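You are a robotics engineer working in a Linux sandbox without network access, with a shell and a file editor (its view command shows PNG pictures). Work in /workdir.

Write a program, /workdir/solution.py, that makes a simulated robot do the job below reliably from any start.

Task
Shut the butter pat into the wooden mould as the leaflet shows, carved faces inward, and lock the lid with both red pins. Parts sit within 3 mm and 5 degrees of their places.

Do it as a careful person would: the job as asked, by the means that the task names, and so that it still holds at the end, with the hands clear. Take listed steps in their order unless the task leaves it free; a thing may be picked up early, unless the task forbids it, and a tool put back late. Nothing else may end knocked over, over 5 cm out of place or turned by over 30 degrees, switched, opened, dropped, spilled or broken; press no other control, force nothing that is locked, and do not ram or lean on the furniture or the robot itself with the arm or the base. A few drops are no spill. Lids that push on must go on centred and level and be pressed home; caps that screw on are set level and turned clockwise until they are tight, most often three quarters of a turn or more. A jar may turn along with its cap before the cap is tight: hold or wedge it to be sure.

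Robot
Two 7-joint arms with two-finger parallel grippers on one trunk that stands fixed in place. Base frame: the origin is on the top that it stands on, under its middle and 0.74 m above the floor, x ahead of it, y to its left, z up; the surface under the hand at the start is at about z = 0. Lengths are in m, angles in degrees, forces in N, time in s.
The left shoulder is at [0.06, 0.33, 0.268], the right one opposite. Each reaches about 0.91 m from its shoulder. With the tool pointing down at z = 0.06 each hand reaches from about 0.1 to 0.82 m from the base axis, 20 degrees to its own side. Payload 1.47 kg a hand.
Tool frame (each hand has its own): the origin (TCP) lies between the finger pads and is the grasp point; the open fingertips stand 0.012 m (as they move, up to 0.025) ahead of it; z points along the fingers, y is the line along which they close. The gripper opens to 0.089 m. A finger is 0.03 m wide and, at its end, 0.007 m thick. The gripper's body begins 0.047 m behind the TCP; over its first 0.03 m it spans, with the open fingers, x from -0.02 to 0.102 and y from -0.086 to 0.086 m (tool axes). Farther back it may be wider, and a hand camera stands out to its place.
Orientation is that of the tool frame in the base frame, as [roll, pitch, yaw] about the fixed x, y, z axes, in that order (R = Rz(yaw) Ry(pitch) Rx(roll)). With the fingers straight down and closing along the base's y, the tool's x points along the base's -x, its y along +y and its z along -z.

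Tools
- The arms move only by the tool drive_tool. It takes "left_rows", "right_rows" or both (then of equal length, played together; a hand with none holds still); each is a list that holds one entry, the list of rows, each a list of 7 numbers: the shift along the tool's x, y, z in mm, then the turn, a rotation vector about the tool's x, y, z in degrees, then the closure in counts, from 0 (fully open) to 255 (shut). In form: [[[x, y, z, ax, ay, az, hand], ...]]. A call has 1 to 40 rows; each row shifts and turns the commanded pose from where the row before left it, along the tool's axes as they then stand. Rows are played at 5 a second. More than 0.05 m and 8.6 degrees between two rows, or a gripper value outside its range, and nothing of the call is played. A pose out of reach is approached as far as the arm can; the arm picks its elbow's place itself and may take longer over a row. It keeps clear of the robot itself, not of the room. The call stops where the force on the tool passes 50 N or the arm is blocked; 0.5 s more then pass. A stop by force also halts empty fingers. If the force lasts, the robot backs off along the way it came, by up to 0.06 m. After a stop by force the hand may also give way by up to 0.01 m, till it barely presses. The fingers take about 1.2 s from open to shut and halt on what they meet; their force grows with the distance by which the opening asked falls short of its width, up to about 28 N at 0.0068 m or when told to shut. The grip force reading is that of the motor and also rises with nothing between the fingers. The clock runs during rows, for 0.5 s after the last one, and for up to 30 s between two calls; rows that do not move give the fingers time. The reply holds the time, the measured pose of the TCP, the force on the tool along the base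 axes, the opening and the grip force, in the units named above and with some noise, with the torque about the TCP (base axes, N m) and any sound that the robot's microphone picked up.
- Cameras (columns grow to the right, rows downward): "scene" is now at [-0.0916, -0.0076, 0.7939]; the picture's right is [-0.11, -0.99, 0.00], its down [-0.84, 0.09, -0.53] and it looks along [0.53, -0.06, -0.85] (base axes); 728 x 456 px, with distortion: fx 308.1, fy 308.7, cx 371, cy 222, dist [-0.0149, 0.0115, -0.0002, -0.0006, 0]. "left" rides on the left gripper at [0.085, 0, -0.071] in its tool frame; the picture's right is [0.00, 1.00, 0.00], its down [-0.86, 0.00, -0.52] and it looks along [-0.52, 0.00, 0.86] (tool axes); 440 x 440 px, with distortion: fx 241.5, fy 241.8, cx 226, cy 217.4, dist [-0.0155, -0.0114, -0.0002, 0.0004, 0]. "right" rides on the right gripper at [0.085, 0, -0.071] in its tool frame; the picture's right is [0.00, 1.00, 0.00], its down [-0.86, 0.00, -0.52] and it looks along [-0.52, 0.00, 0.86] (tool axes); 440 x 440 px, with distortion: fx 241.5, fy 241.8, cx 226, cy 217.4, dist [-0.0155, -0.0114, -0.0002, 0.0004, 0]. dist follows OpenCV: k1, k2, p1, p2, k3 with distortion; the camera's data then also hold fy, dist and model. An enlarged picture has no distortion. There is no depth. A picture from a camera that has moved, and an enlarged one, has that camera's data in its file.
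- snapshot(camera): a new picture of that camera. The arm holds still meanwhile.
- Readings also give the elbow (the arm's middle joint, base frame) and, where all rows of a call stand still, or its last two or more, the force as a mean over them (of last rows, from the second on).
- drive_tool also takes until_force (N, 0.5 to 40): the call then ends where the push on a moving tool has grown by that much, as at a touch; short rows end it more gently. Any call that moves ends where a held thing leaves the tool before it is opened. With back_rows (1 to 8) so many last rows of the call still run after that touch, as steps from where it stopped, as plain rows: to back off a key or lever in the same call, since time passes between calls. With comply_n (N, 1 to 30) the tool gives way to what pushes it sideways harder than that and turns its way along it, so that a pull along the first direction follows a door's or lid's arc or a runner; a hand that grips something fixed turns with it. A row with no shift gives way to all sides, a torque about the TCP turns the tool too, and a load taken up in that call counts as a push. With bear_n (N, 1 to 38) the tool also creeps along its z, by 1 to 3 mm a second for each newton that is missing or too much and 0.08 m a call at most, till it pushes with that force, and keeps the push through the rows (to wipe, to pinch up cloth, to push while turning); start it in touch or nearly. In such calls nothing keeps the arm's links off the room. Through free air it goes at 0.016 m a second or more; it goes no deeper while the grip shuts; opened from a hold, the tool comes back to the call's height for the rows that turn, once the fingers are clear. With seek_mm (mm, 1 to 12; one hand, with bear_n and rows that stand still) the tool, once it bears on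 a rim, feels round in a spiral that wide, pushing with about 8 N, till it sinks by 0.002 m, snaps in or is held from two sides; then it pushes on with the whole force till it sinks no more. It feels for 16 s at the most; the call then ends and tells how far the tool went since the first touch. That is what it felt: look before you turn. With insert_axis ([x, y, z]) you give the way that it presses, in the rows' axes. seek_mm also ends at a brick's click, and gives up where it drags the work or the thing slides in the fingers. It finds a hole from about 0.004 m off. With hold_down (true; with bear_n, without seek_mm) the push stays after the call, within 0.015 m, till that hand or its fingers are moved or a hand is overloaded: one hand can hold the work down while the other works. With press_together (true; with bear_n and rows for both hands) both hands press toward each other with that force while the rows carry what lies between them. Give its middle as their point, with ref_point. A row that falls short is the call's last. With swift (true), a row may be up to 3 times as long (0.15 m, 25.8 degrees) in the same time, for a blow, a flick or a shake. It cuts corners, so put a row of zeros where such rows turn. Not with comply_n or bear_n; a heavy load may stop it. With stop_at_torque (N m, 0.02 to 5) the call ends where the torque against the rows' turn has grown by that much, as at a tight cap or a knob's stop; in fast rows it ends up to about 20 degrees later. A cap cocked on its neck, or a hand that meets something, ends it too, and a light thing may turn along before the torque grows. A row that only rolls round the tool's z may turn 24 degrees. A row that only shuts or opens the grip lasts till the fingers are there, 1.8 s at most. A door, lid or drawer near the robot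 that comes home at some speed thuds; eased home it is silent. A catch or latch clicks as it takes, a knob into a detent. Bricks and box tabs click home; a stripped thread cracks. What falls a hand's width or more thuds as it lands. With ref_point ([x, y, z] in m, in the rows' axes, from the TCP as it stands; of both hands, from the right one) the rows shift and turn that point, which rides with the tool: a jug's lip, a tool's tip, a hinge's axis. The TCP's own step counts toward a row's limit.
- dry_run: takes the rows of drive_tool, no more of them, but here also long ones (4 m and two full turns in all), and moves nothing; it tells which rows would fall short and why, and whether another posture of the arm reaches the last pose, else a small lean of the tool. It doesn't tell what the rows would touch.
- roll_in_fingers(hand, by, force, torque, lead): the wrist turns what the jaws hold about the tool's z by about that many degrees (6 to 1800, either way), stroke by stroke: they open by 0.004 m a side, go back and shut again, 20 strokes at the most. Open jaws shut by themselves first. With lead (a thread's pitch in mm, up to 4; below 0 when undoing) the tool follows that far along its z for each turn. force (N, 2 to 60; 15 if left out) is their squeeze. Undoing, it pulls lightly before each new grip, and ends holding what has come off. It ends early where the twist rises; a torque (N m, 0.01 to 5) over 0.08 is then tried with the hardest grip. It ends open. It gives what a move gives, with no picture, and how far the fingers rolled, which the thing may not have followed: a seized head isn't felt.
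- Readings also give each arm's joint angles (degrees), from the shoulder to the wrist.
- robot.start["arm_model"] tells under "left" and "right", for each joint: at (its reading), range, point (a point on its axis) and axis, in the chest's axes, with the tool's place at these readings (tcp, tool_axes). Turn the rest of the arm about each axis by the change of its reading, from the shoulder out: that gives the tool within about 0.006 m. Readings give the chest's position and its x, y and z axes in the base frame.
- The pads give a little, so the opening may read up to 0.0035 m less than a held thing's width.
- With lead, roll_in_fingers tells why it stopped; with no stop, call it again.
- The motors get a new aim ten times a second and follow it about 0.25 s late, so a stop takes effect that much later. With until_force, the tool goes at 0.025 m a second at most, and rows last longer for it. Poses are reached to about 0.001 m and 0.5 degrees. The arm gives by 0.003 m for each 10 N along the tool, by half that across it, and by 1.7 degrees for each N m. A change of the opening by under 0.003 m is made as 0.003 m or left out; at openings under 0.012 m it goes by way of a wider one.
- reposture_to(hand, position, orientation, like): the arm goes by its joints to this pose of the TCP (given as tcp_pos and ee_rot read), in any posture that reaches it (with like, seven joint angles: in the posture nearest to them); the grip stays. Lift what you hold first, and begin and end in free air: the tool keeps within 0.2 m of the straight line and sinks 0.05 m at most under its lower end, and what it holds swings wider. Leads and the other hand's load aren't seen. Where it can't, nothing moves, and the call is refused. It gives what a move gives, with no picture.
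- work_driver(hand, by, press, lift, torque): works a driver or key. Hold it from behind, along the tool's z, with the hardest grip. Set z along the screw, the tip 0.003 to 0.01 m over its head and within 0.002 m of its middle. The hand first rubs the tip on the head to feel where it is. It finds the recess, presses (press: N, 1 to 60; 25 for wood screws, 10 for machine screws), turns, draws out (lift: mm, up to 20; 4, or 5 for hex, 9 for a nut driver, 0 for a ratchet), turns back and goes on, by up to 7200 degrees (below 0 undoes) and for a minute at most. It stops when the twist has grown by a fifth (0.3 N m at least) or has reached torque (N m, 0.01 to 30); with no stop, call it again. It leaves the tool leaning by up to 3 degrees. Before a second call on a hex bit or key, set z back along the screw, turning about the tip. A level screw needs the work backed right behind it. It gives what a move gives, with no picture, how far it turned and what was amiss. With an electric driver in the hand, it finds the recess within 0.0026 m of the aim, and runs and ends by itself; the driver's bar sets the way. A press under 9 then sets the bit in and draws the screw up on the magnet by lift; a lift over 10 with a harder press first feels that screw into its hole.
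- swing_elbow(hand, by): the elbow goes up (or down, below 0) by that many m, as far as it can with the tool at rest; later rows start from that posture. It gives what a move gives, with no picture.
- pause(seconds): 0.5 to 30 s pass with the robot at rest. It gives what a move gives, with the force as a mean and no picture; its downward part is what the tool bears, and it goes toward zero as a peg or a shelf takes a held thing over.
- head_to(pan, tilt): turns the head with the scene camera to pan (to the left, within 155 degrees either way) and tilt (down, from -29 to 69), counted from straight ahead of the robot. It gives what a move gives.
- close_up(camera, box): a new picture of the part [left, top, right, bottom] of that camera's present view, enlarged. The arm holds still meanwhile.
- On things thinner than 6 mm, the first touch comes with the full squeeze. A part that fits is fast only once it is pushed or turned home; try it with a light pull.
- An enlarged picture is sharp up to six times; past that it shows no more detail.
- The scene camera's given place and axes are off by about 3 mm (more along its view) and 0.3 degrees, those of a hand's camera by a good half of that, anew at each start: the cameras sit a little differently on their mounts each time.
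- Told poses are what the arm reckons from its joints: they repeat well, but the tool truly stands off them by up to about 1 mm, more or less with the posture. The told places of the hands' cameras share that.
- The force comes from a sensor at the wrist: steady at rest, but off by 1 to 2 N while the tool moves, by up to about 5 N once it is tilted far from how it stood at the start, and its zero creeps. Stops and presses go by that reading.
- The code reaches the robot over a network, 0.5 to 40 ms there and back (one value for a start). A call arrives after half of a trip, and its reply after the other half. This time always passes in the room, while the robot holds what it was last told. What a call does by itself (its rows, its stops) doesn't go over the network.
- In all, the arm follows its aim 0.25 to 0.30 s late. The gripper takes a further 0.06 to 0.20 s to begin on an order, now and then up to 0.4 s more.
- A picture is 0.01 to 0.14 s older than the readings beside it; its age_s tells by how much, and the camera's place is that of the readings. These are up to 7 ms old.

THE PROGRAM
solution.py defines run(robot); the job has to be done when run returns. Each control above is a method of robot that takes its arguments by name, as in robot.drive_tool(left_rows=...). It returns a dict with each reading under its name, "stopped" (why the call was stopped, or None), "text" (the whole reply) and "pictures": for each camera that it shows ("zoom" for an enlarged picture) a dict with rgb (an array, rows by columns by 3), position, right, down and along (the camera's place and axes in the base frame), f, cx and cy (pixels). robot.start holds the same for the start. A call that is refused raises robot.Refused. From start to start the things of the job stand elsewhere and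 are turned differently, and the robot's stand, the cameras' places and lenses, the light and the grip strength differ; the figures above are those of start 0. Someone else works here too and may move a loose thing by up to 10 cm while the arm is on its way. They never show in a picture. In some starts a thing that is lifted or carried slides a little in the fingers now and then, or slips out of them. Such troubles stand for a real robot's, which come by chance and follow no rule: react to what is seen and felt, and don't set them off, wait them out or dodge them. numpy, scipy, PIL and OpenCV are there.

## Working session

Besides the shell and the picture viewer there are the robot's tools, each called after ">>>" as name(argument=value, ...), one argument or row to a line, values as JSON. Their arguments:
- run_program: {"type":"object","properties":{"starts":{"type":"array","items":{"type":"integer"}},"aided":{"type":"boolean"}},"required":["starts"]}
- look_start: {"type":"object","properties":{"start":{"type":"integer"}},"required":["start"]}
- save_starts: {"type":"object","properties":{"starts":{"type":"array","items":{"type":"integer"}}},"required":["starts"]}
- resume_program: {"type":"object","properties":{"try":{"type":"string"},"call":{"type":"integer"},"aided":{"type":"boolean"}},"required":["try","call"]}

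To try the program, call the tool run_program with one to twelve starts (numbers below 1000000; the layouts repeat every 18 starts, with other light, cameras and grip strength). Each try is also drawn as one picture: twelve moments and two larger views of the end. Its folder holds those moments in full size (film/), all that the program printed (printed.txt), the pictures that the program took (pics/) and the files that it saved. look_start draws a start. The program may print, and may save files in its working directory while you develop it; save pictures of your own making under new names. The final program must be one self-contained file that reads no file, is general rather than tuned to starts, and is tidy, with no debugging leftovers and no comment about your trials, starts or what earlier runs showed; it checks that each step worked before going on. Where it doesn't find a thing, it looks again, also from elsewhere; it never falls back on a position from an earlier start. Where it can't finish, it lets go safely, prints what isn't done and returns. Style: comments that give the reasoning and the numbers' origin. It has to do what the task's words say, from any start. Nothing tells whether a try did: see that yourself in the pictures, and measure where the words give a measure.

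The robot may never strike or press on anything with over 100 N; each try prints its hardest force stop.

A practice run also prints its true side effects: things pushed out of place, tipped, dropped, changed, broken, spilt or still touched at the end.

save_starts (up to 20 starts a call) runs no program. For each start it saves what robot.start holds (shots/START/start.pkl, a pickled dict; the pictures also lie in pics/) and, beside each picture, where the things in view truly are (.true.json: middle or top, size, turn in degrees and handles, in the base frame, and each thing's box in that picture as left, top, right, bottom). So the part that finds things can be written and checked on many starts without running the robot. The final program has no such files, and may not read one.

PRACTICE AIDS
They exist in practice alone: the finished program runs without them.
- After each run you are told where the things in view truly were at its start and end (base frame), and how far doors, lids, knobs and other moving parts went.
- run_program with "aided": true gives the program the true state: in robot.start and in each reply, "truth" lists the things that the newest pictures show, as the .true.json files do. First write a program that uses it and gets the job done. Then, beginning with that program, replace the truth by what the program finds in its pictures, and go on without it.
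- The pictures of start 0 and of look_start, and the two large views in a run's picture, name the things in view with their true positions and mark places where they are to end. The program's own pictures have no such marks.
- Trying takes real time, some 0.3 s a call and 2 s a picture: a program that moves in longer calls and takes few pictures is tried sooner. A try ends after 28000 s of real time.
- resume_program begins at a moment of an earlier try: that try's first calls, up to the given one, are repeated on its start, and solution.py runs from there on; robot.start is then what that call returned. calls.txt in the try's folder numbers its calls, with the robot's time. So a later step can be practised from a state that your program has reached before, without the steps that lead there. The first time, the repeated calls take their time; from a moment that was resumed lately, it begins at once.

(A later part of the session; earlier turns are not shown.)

View /workdir/pics/m0.png

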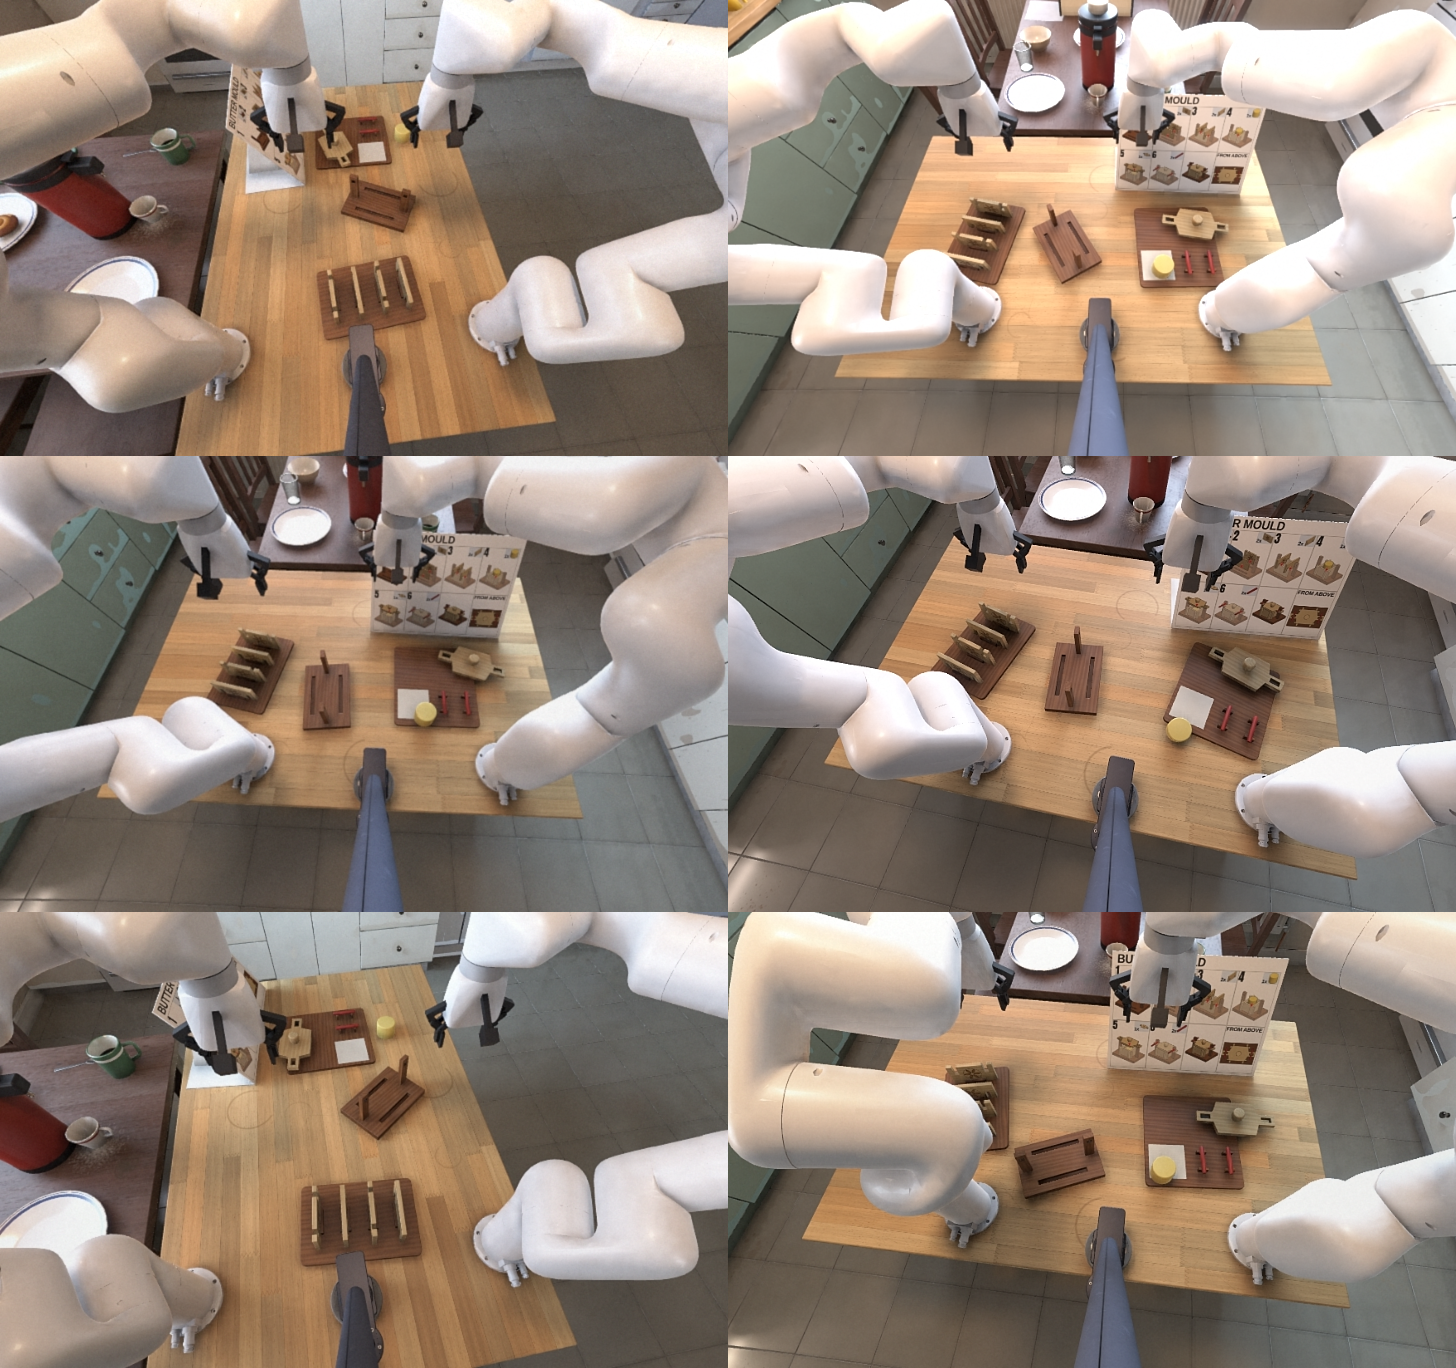

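View /workdir/pics/m1.png

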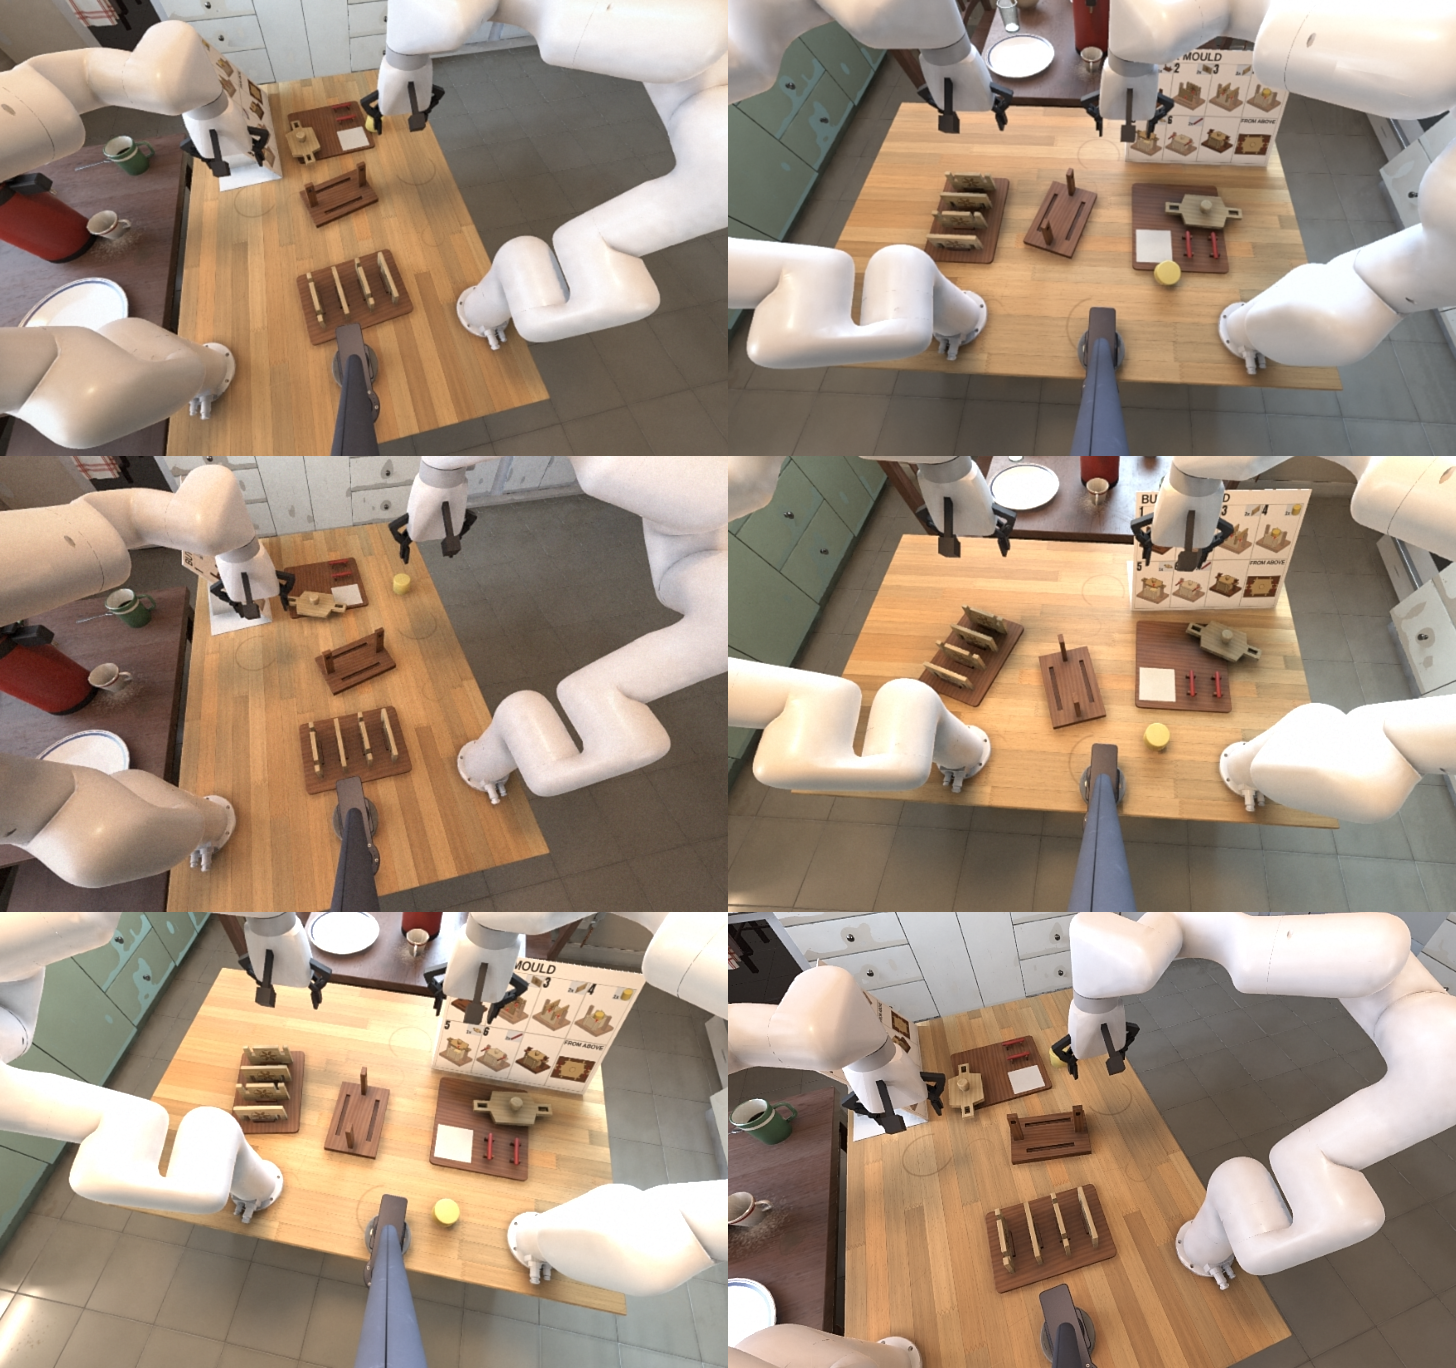

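View /workdir/pics/m2.png

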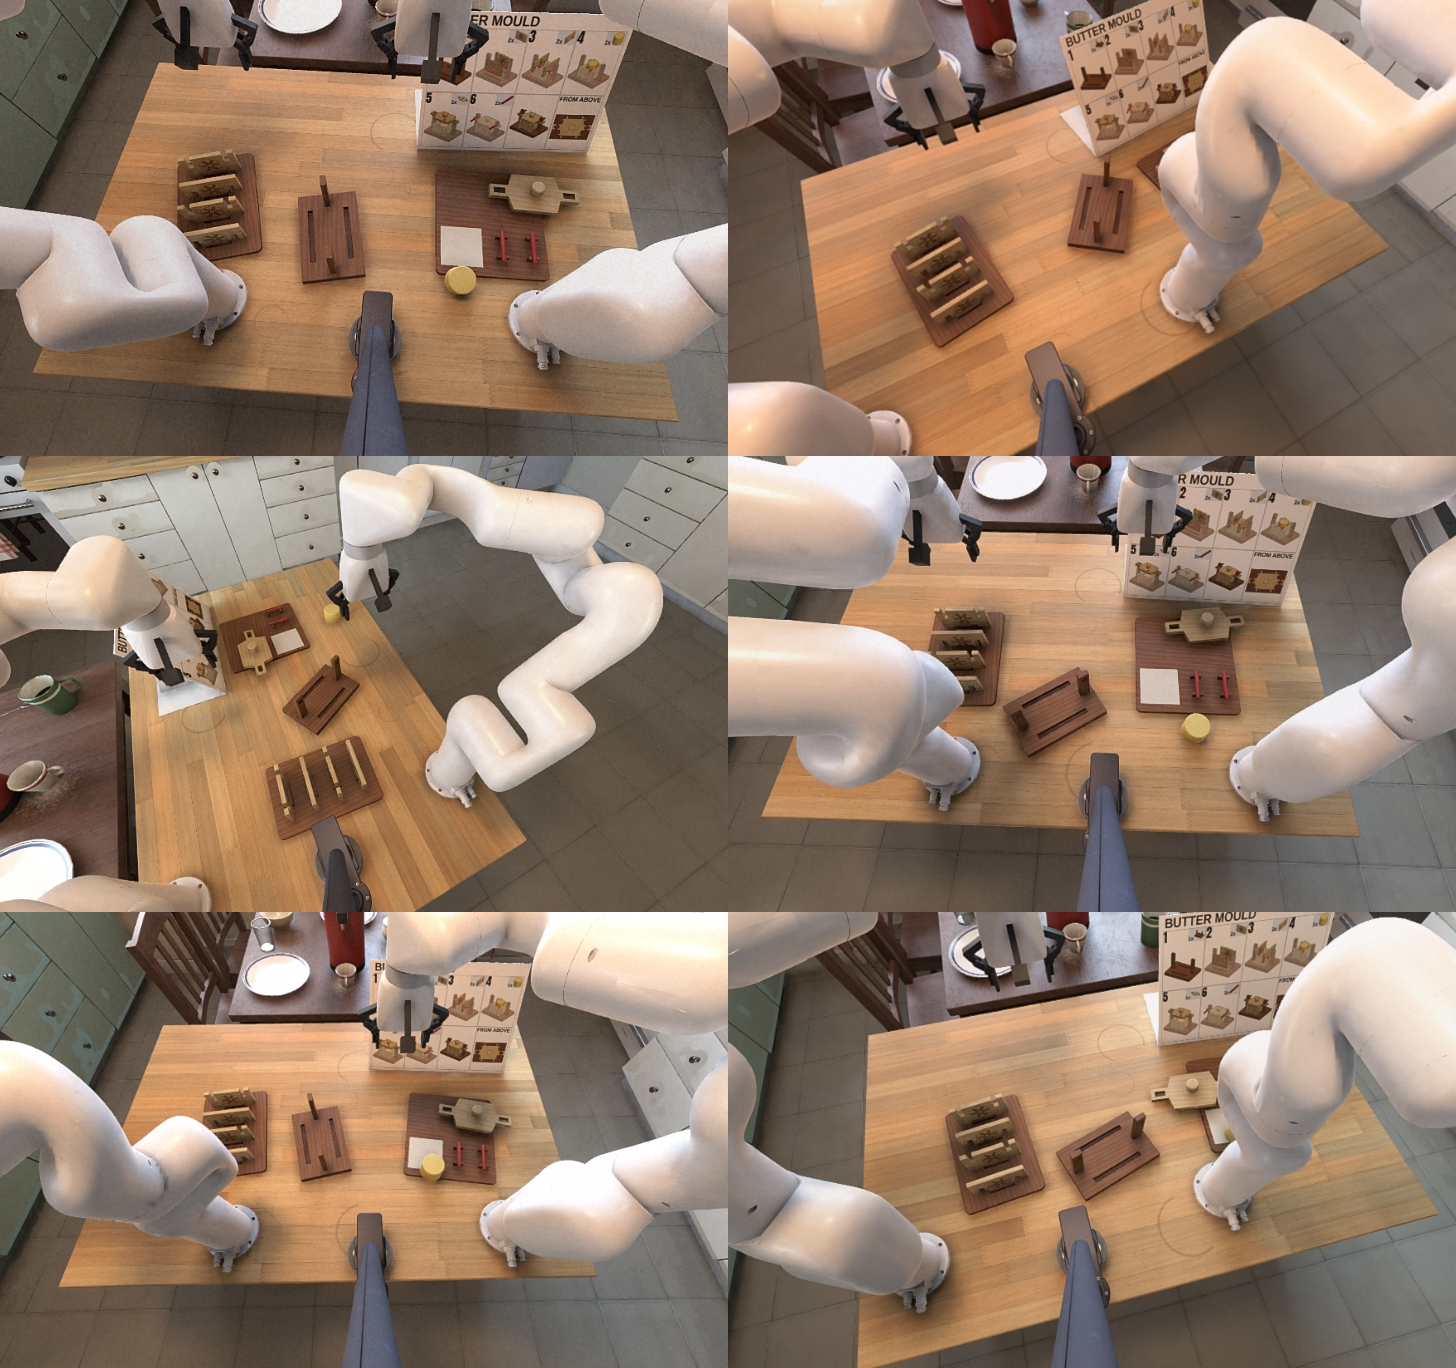

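```bash
cd /workdir; mkdir -p dev; cat > dev/mot.py <<'E'
import numpy as np, cv2, math
from scipy.spatial.transform import Rotation as Rot

def down(yaw):
    """tool x along heading yaw (deg), fingers down"""
    c,s=math.cos(math.radians(yaw)),math.sin(math.radians(yaw))
    return np.array([[c,s,0],[s,-c,0],[0,0,-1.]])

class Arm:
    def __init__(s,robot,name):
        s.robot,s.name=robot,name; s.grip=0; s.read(robot.start)
    def read(s,r):
        s.r=r
        s.p=np.array(r[s.name+'_tcp_pos']); s.R=Rot.from_euler('xyz',r[s.name+'_ee_rot'],degrees=True).as_matrix()
    def rows(s,p,R,step=0.04,turn=8,p0=None,R0=None):
        p0=s.p if p0 is None else p0; R0=s.R if R0 is None else R0
        rv=Rot.from_matrix(R0.T@R).as_rotvec(); d=np.array(p)-p0
        n=max(1,math.ceil(np.linalg.norm(d)/step),math.ceil(np.degrees(np.linalg.norm(rv))/turn))
        out=[];Rc=R0
        for i in range(n):
            out.append([*(Rc.T@d/n*1000),*np.degrees(rv/n),s.grip]); Rc=Rc@Rot.from_rotvec(rv/n).as_matrix()
        return [[float(x) for x in r] for r in out]
    def play(s,rows,**k):
        for i in range(0,len(rows),40):
            r=s.robot.drive_tool(**{s.name+'_rows':[rows[i:i+40]]},**k); s.read(r)
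            if r['stopped']: print('stopped',r['stopped']); break
        return r
    def go(s,p,R=None,step=0.04,turn=8,**k):
        R=s.R if R is None else R
        r=s.play(s.rows(p,R,step,turn),**k)
        print(s.name,'go',np.round(p,4),'err',np.round((s.p-p)*1000,1),np.round(Rot.from_matrix(R.T@s.R).as_rotvec(degrees=True),1),r[s.name+'_joint angles'],r['clock'])
        return r
E
cat dev/mot.py > solution.py; cat >> solution.py <<'E'
def run(robot):
    L,R=Arm(robot,'left'),Arm(robot,'right')
    r=R.go([0.30,-0.03,0.33],down(180))
    print(r['text']); print(list(r.keys()), list(r['pictures'].keys()))
    Rl=down(180)
    Rl=Rot.from_euler('y',-35,degrees=True).as_matrix()@Rl
    R.go([0.33,-0.25,0.28],Rl)
    r=robot.snapshot(camera='right'); print(r['text'])
    for b in ([20,0,220,200],[220,0,420,200],[20,150,220,350],[220,150,420,350]):
        r=robot.close_up(camera='right',box=b)
    print(r['text']); print({k:v for k,v in r['pictures']['zoom'].items() if k!='rgb'}, r['pictures']['zoom']['rgb'].shape)
    r=robot.dry_run(right_rows=[R.rows([0.9,-0.2,0.05],down(180),step=1,turn=180)]); print(r)
E
```

```text
(no output)
```

>>> run_program(
  starts=[1],
)

```text
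start 1: the program ran to its end; ended at 4 s after 8 calls; force stops 0; side effects: none; picture: runs/002_start1/film.png
truly, at the start (base frame, m): butter mould base middle [0.255, 0.103, 0.058], turned 31.0 degrees; tall carved side middle [0.361, 0.339, 0.044], turned -101.0 degrees; low carved side middle [0.302, 0.35, 0.04], turned -101.0 degrees; tall carved side middle [0.243, 0.362, 0.044], turned -101.0 degrees; low carved side middle [0.185, 0.374, 0.04], turned -101.0 degrees; butter pat middle [0.181, -0.175, 0.033], turned 62.0 degrees; mould lid middle [0.322, -0.288, 0.035], turned 81.0 degrees; locking pin middle [0.197, -0.251, 0.027], turned -88.0 degrees; locking pin middle [0.199, -0.316, 0.027], turned -88.0 degrees; butter mould leaflet middle [0.552, -0.258, 0.133], turned -91.0 degrees; slotted rack middle [0.273, 0.356, 0.011], turned -101.0 degrees; butter board middle [0.261, -0.229, 0.013], turned -88.0 degrees
truly, at the end (base frame, m): butter mould base middle [0.255, 0.103, 0.058], turned 31.0 degrees; tall carved side middle [0.361, 0.339, 0.044], turned -101.0 degrees; low carved side middle [0.302, 0.35, 0.04], turned -101.0 degrees; tall carved side middle [0.243, 0.362, 0.044], turned -101.0 degrees; low carved side middle [0.185, 0.374, 0.04], turned -101.0 degrees; butter pat middle [0.181, -0.175, 0.033], turned 62.0 degrees; mould lid middle [0.322, -0.288, 0.035], turned 81.0 degrees; locking pin middle [0.197, -0.251, 0.027], turned -88.0 degrees; locking pin middle [0.199, -0.316, 0.027], turned -88.0 degrees; butter board middle [0.261, -0.229, 0.013], turned -88.0 degrees; butter mould leaflet middle [0.552, -0.258, 0.133], turned -91.0 degrees; slotted rack middle [0.273, 0.356, 0.011], turned -101.0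 degrees
right go [ 0.3  -0.03  0.33] err [-0.4  0.  -0.4] [ 0.  -0.1  0.1] [33.5, -19.3, 15.0, 118.9, 4.9, 79.7, -133.1] 1.6
clock: 1.6
left_tcp_pos: [0.379, 0.266, 0.3001]
left_ee_rot: [-180.0, 0.0, 180.0]
left_wrist_force: [0.0, -0.2, -0.2]
left_wrist_torque: [0.02, 0.0, 0.0]
left_opening: 0.0887
left_finger_force: 0.1
left_joint angles: [78.7, -50.7, -45.5, 130.5, -33.5, 90.0, -134.2]
left_elbow: [0.0569, 0.537, 0.4819]
right_tcp_pos: [0.2996, -0.03, 0.3296]
right_ee_rot: [180.0, 0.1, 179.9]
right_wrist_force: [0.0, 0.2, -0.2]
right_wrist_torque: [-0.03, 0.0, 0.0]
right_opening: 0.0887
right_finger_force: 0.0
right_joint angles: [33.5, -19.3, 15.0, 118.9, 4.9, 79.7, -133.1]
right_elbow: [0.0122, -0.3459, 0.5609]
right joints allow a turn about the tool's z of: [350.0, -40.0]
chest position: [-0.0002, -0.0001, 0.2679]
chest axes: [[1.0, 0.0, 0.0], [0.0, 1.0, 0.0], [0.0, 0.0, 1.0]]
head pan, tilt: [1.2, 61.2]
['stopped', 'text', 'clock', 'left_tcp_pos', 'left_ee_rot', 'left_wrist_force', 'left_wrist_torque', 'left_opening', 'left_finger_force', 'left_joint angles', 'left_elbow', 'right_tcp_pos', 'right_ee_rot', 'right_wrist_force', 'right_wrist_torque', 'right_opening', 'right_finger_force', 'right_joint angles', 'right_elbow', "right joints allow a turn about the tool's z of", 'chest position', 'chest axes', 'head pan, tilt', 'pictures'] []
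right go [ 0.33 -0.25  0.28] err [ 1.5 -0.4  0.2] [-0.2  0.  -0.2] [24.8, -72.3, 0.8, 168.8, -16.9, 52.3, -148.3] 3.6
taken
2.14 times; it has an f, cx and cy of its own
{'position': array([ 0.2208, -0.2511,  0.2877]), 'right': array([-4.2e-03,  1.0e+00,  8.0e-04]), 'down': array([0.405 , 0.001 , 0.9143]), 'along': array([ 0.9143,  0.0042, -0.405 ]), 'f': 518.0, 'cx': 12.8, 'cy': 147.4, 'age_s': 0.025} (440, 440, 3)
{'stopped': None, 'text': 'right hand would fall short: row 1 (row 1: the arm is stretched; short by 0.111 m and 6.0 degrees; no clear posture reaches the last pose from here)', 'right hand would fall short': 'row 1 (row 1: the arm is stretched; short by 0.111 m and 6.0 degrees; no clear posture reaches the last pose from here)', 'pictures': {}}
```

```bash
cd /workdir; ls -R runs/002_start1; cat runs/002_start1/calls.txt; cat > dev/mont.py <<'E'
import sys
from PIL import Image
def mont(files,out,cols=2,scale=1.0):
    ims=[Image.open(f).convert('RGB') if isinstance(f,str) else Image.fromarray(f) for f in files]
    ims=[i.resize((int(i.width*scale),int(i.height*scale)),Image.LANCZOS) for i in ims]
    w=max(i.width for i in ims);h=max(i.height for i in ims)
    M=Image.new('RGB',(w*cols,h*((len(ims)+cols-1)//cols)))
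    for k,i in enumerate(ims): M.paste(i,((k%cols)*w,(k//cols)*h))
    M.save(out)
if __name__=='__main__':
    mont(sys.argv[4:],sys.argv[1],int(sys.argv[2]),float(sys.argv[3]))
E
python3 dev/mont.py pics/a.png 3 1 $(ls runs/002_start1/pics/*.png | tail -5)
```

```text
runs/002_start1:
calls.txt
film
film.png
pics
printed.txt
solution.py

runs/002_start1/film:
00_0s.png
01_0s.png
02_0s.png
03_0s.png
04_0s.png
05_0s.png
06_4s.png
07_4s.png
08_4s.png
09_4s.png
10_4s.png
11_4s.png

runs/002_start1/pics:
000_left.json
000_left.png
000_right.json
000_right.png
000_scene.json
000_scene.png
003_right.json
003_right.png
004_zoom.json
004_zoom.png
005_zoom.json
005_zoom.png
006_zoom.json
006_zoom.png
007_zoom.json
007_zoom.png
1 1.6 s drive_tool
2 3.6 s drive_tool
3 3.6 s snapshot
4 3.7 s close_up
5 3.8 s close_up
6 3.8 s close_up
7 3.8 s close_up
8 3.9 s dry_run
```

View /workdir/pics/a.png

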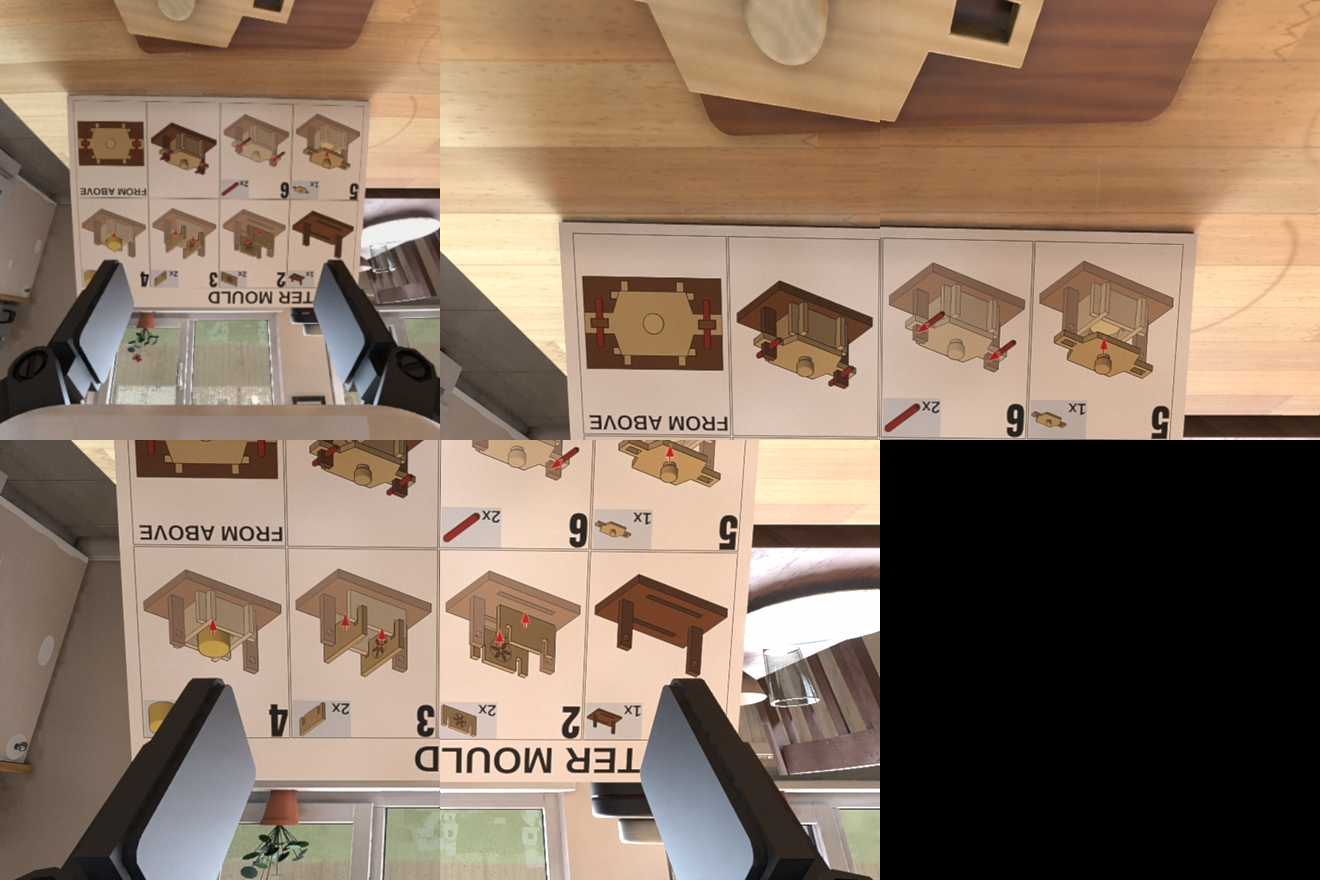

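```bash
cd /workdir; cat dev/mot.py > solution.py; cat >> solution.py <<'E'
CAM=np.array([0.085,0,-0.071]); 
def lookpose(target,heading,elev,dist):
    """camera looks along heading, elev degrees below horizontal"""
    tilt=59-elev   # camera along is 31 deg off tool z
    R=Rot.from_euler('z',heading,degrees=True).as_matrix()@Rot.from_euler('y',-tilt,degrees=True).as_matrix()@down(180)
    al=R@np.array([-0.516,0,0.8565])
    al=R@Rot.from_euler('y',-15,degrees=True).as_matrix()@np.array([-0.516,0,0.8565])
    return np.array(target)-al*dist-R@CAM,R
def zoom(robot,cam,pt,size):
    pic=robot.snapshot(camera=cam)['pictures'][cam]
    d=np.array(pt)-pic['position']; z=d@pic['along']
    u=pic['cx']+pic['f']*(d@pic['right'])/z; v=pic['cy']+pic['f']*(d@pic['down'])/z; h=size/2*pic['f']/z
    b=[max(0,int(u-h)),max(0,int(v-h)),min(440,int(u+h)),min(440,int(v+h))]
    r=robot.close_up(camera=cam,box=b); print(b,r['text'])
def run(robot):
    L,R=Arm(robot,'left'),Arm(robot,'right')
    Rl=Rot.from_euler('y',-35,degrees=True).as_matrix()@down(180)
    R.go([0.33,-0.25,0.28],Rl)
    for b in ([285,195,365,275],[215,195,295,275],[145,195,225,275],[75,195,155,275],[287,105,367,185],[217,105,297,185],[144,105,224,185],[72,105,152,185]):
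        r=robot.close_up(camera='right',box=b)
    R.go([0.36,-0.25,0.3],down(180))
    # base from above and obliquely
    R.go([0.255,0.103-0.2,0.3],down(180))
    L.go([0.35,0.5,0.35],down(180))
    for hd,el in ((31,59),(76,59),(121,59),(121,35)):
        p,Rr=lookpose([0.255,0.103,0.05],hd,el,0.3)
        R.go(p,Rr); zoom(robot,'right',[0.255,0.103,0.05],0.24)
    R.go([0.3,-0.2,0.3],down(180))
    for t,sz in (([0.322,-0.288,0.03],0.22),([0.198,-0.283,0.02],0.13),([0.181,-0.175,0.03],0.1)):
        p,Rr=lookpose(t,90 if t[0]<0.3 else 0,59,0.3)
        R.go(p,Rr); zoom(robot,'right',t,sz)
    for t,sz in (([0.33,0.345,0.04],0.16),([0.214,0.368,0.04],0.16)):
        p,Rr=lookpose(t,-90,59,0.3)
        L.go(p,Rr); zoom(robot,'left',t,sz)
E
```

```text
(no output)
```

>>> run_program(
  starts=[1],
)

```text
start 1: the program ran to its end; ended at 30 s after 40 calls; force stops 0; side effects: none; picture: runs/003_start1/film.png
truly, at the start (base frame, m): butter mould base middle [0.255, 0.103, 0.058], turned 31.0 degrees; tall carved side middle [0.361, 0.339, 0.044], turned -101.0 degrees; low carved side middle [0.302, 0.35, 0.04], turned -101.0 degrees; tall carved side middle [0.243, 0.362, 0.044], turned -101.0 degrees; low carved side middle [0.185, 0.374, 0.04], turned -101.0 degrees; butter pat middle [0.181, -0.175, 0.033], turned 62.0 degrees; mould lid middle [0.322, -0.288, 0.035], turned 81.0 degrees; locking pin middle [0.197, -0.251, 0.027], turned -88.0 degrees; locking pin middle [0.199, -0.316, 0.027], turned -88.0 degrees; butter mould leaflet middle [0.552, -0.258, 0.133], turned -91.0 degrees; slotted rack middle [0.273, 0.356, 0.011], turned -101.0 degrees; butter board middle [0.261, -0.229, 0.013], turned -88.0 degrees
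truly, at the end (base frame, m): butter mould base middle [0.255, 0.103, 0.058], turned 31.0 degrees; tall carved side middle [0.361, 0.339, 0.044], turned -101.0 degrees; low carved side middle [0.302, 0.35, 0.04], turned -101.0 degrees; tall carved side middle [0.243, 0.362, 0.044], turned -101.0 degrees; low carved side middle [0.185, 0.374, 0.04], turned -101.0 degrees; butter pat middle [0.181, -0.175, 0.033], turned 62.0 degrees; mould lid middle [0.322, -0.288, 0.035], turned 81.0 degrees; locking pin middle [0.197, -0.251, 0.027], turned -88.0 degrees; locking pin middle [0.199, -0.316, 0.027], turned -88.0 degrees; butter board middle [0.261, -0.229, 0.013], turned -88.0 degrees; slotted rack middle [0.273, 0.356, 0.011], turned -101.0 degrees; butter mould leaflet middle [0.552, -0.258, 0.133], turned -91.0 degrees
right go [ 0.33 -0.25  0.28] err [ 0.  -0.3 -0.7] [ 0.  0. -0.] [22.9, -72.6, 2.8, 169.1, -14.2, 52.1, -149.9] 1.9
right go [ 0.36 -0.25  0.3 ] err [0.7 0.9 0.8] [-0.1 -0.1 -0. ] [25.7, -33.5, -8.2, 135.0, -4.5, 78.2, -160.3] 3.9
right go [ 0.255 -0.097  0.3  ] err [ 0.2 -1.5  0.6] [ 0. -0. -0.] [34.1, -35.8, 11.9, 136.1, 7.1, 79.1, -137.6] 6.2
left go [0.35 0.5  0.35] err [ 0.9 -0.4 -0.7] [ 0. -0.  0.] [62.9, -65.9, -46.5, 117.9, -45.4, 111.4, -160.6] 9.0
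right go [0.1427 0.0355 0.1871] err [-1.5 -0.1 -1. ] [ 0.4  0.3 -0.3] [47.8, -17.2, 28.3, 139.6, 9.6, 56.4, -141.6] 10.7
[125, 184, 326, 385] 2.15 times; it has an f, cx and cy of its own
right go [ 0.2233 -0.0241  0.1871] err [ 0.6 -0.4  0.3] [-0.3 -0.4 -0. ] [108.2, -29.7, -43.4, 144.3, -22.7, 59.8, -175.3] 13.4
[125, 182, 326, 382] 2.16 times; it has an f, cx and cy of its own
right go [ 0.3225 -0.0093  0.1871] err [-27.4  -5.    1. ] [ 0.  -0.1 12.9] [169.5, -110.4, -51.4, 127.9, -83.4, 132.4, -175.4] 15.9
[125, 176, 328, 379] 2.14 times; it has an f, cx and cy of its own
right go [ 0.3454 -0.0474  0.122 ] err [-50.1  32.5  63. ] [ 2.9 23.3 12.7] [173.3, -115.8, -47.5, 128.5, -87.0, 137.7, -175.2] 17.5
[125, 176, 329, 380] 2.12 times; it has an f, cx and cy of its own
right go [ 0.3 -0.2  0.3] err [0.  0.7 0.4] [-0.2  0.2  0.1] [125.0, -85.8, -40.3, 133.1, -48.2, 120.2, -88.0] 21.0
right go [ 0.191  -0.288   0.1671] err [21.6 16.2 25.4] [ 0.3  0.1 -0.2] [35.4, -72.9, -11.2, 169.3, -11.0, 83.7, -146.9] 24.1
[125, 166, 302, 343] 2.46 times; it has an f, cx and cy of its own
right go [ 0.198  -0.414   0.1571] err [ 14.8 142.4  35.7] [ 0.2  0.5 89.8] [35.4, -72.7, -11.2, 169.2, -10.9, 83.7, -146.9] 25.0
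[152, 89, 280, 217] 3.41 times; it has an f, cx and cy of its own
right go [ 0.181  -0.306   0.1671] err [31.8 34.4 25.7] [ 0.2  0.5 89.8] [35.4, -72.7, -11.2, 169.2, -10.9, 83.7, -146.9] 25.8
[277, 85, 383, 192] 4.03 times; it has an f, cx and cy of its own
left go [0.33   0.476  0.1771] err [ 8.8 11.1 83.1] [ -0.   -0.1 -42.4] [106.6, -115.7, -25.6, 127.8, -68.2, 155.1, -175.5] 28.7
[98, 166, 210, 278] 3.90 times; it has an f, cx and cy of its own
left go [0.214  0.499  0.1771] err [123.7 -11.7  83.1] [ -0.   -0.1 -42.3] [106.5, -115.7, -25.5, 127.9, -68.0, 155.1, -175.4] 29.5
[20, 91, 151, 222] 3.21 times; it has an f, cx and cy of its own
```

```bash
cd /workdir; python3 -c "
from PIL import Image
import glob
fs=sorted(glob.glob('runs/003_start1/pics/*zoom.png'))
M=Image.new('RGB',(440*4,880))
for k,f in enumerate(fs[:8]): M.paste(Image.open(f).rotate(180),((k%4)*440,(k//4)*440))
M.save('pics/a.png')
M=Image.new('RGB',(440*3,440*3))
for k,f in enumerate(fs[8:]): M.paste(Image.open(f).rotate(180),((k%3)*440,(k//3)*440))
M.save('pics/b.png');print(fs[8:])
"
```

```text
['runs/003_start1/pics/016_zoom.png', 'runs/003_start1/pics/020_zoom.png', 'runs/003_start1/pics/023_zoom.png', 'runs/003_start1/pics/026_zoom.png', 'runs/003_start1/pics/031_zoom.png', 'runs/003_start1/pics/034_zoom.png', 'runs/003_start1/pics/037_zoom.png', 'runs/003_start1/pics/041_zoom.png', 'runs/003_start1/pics/044_zoom.png']
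```

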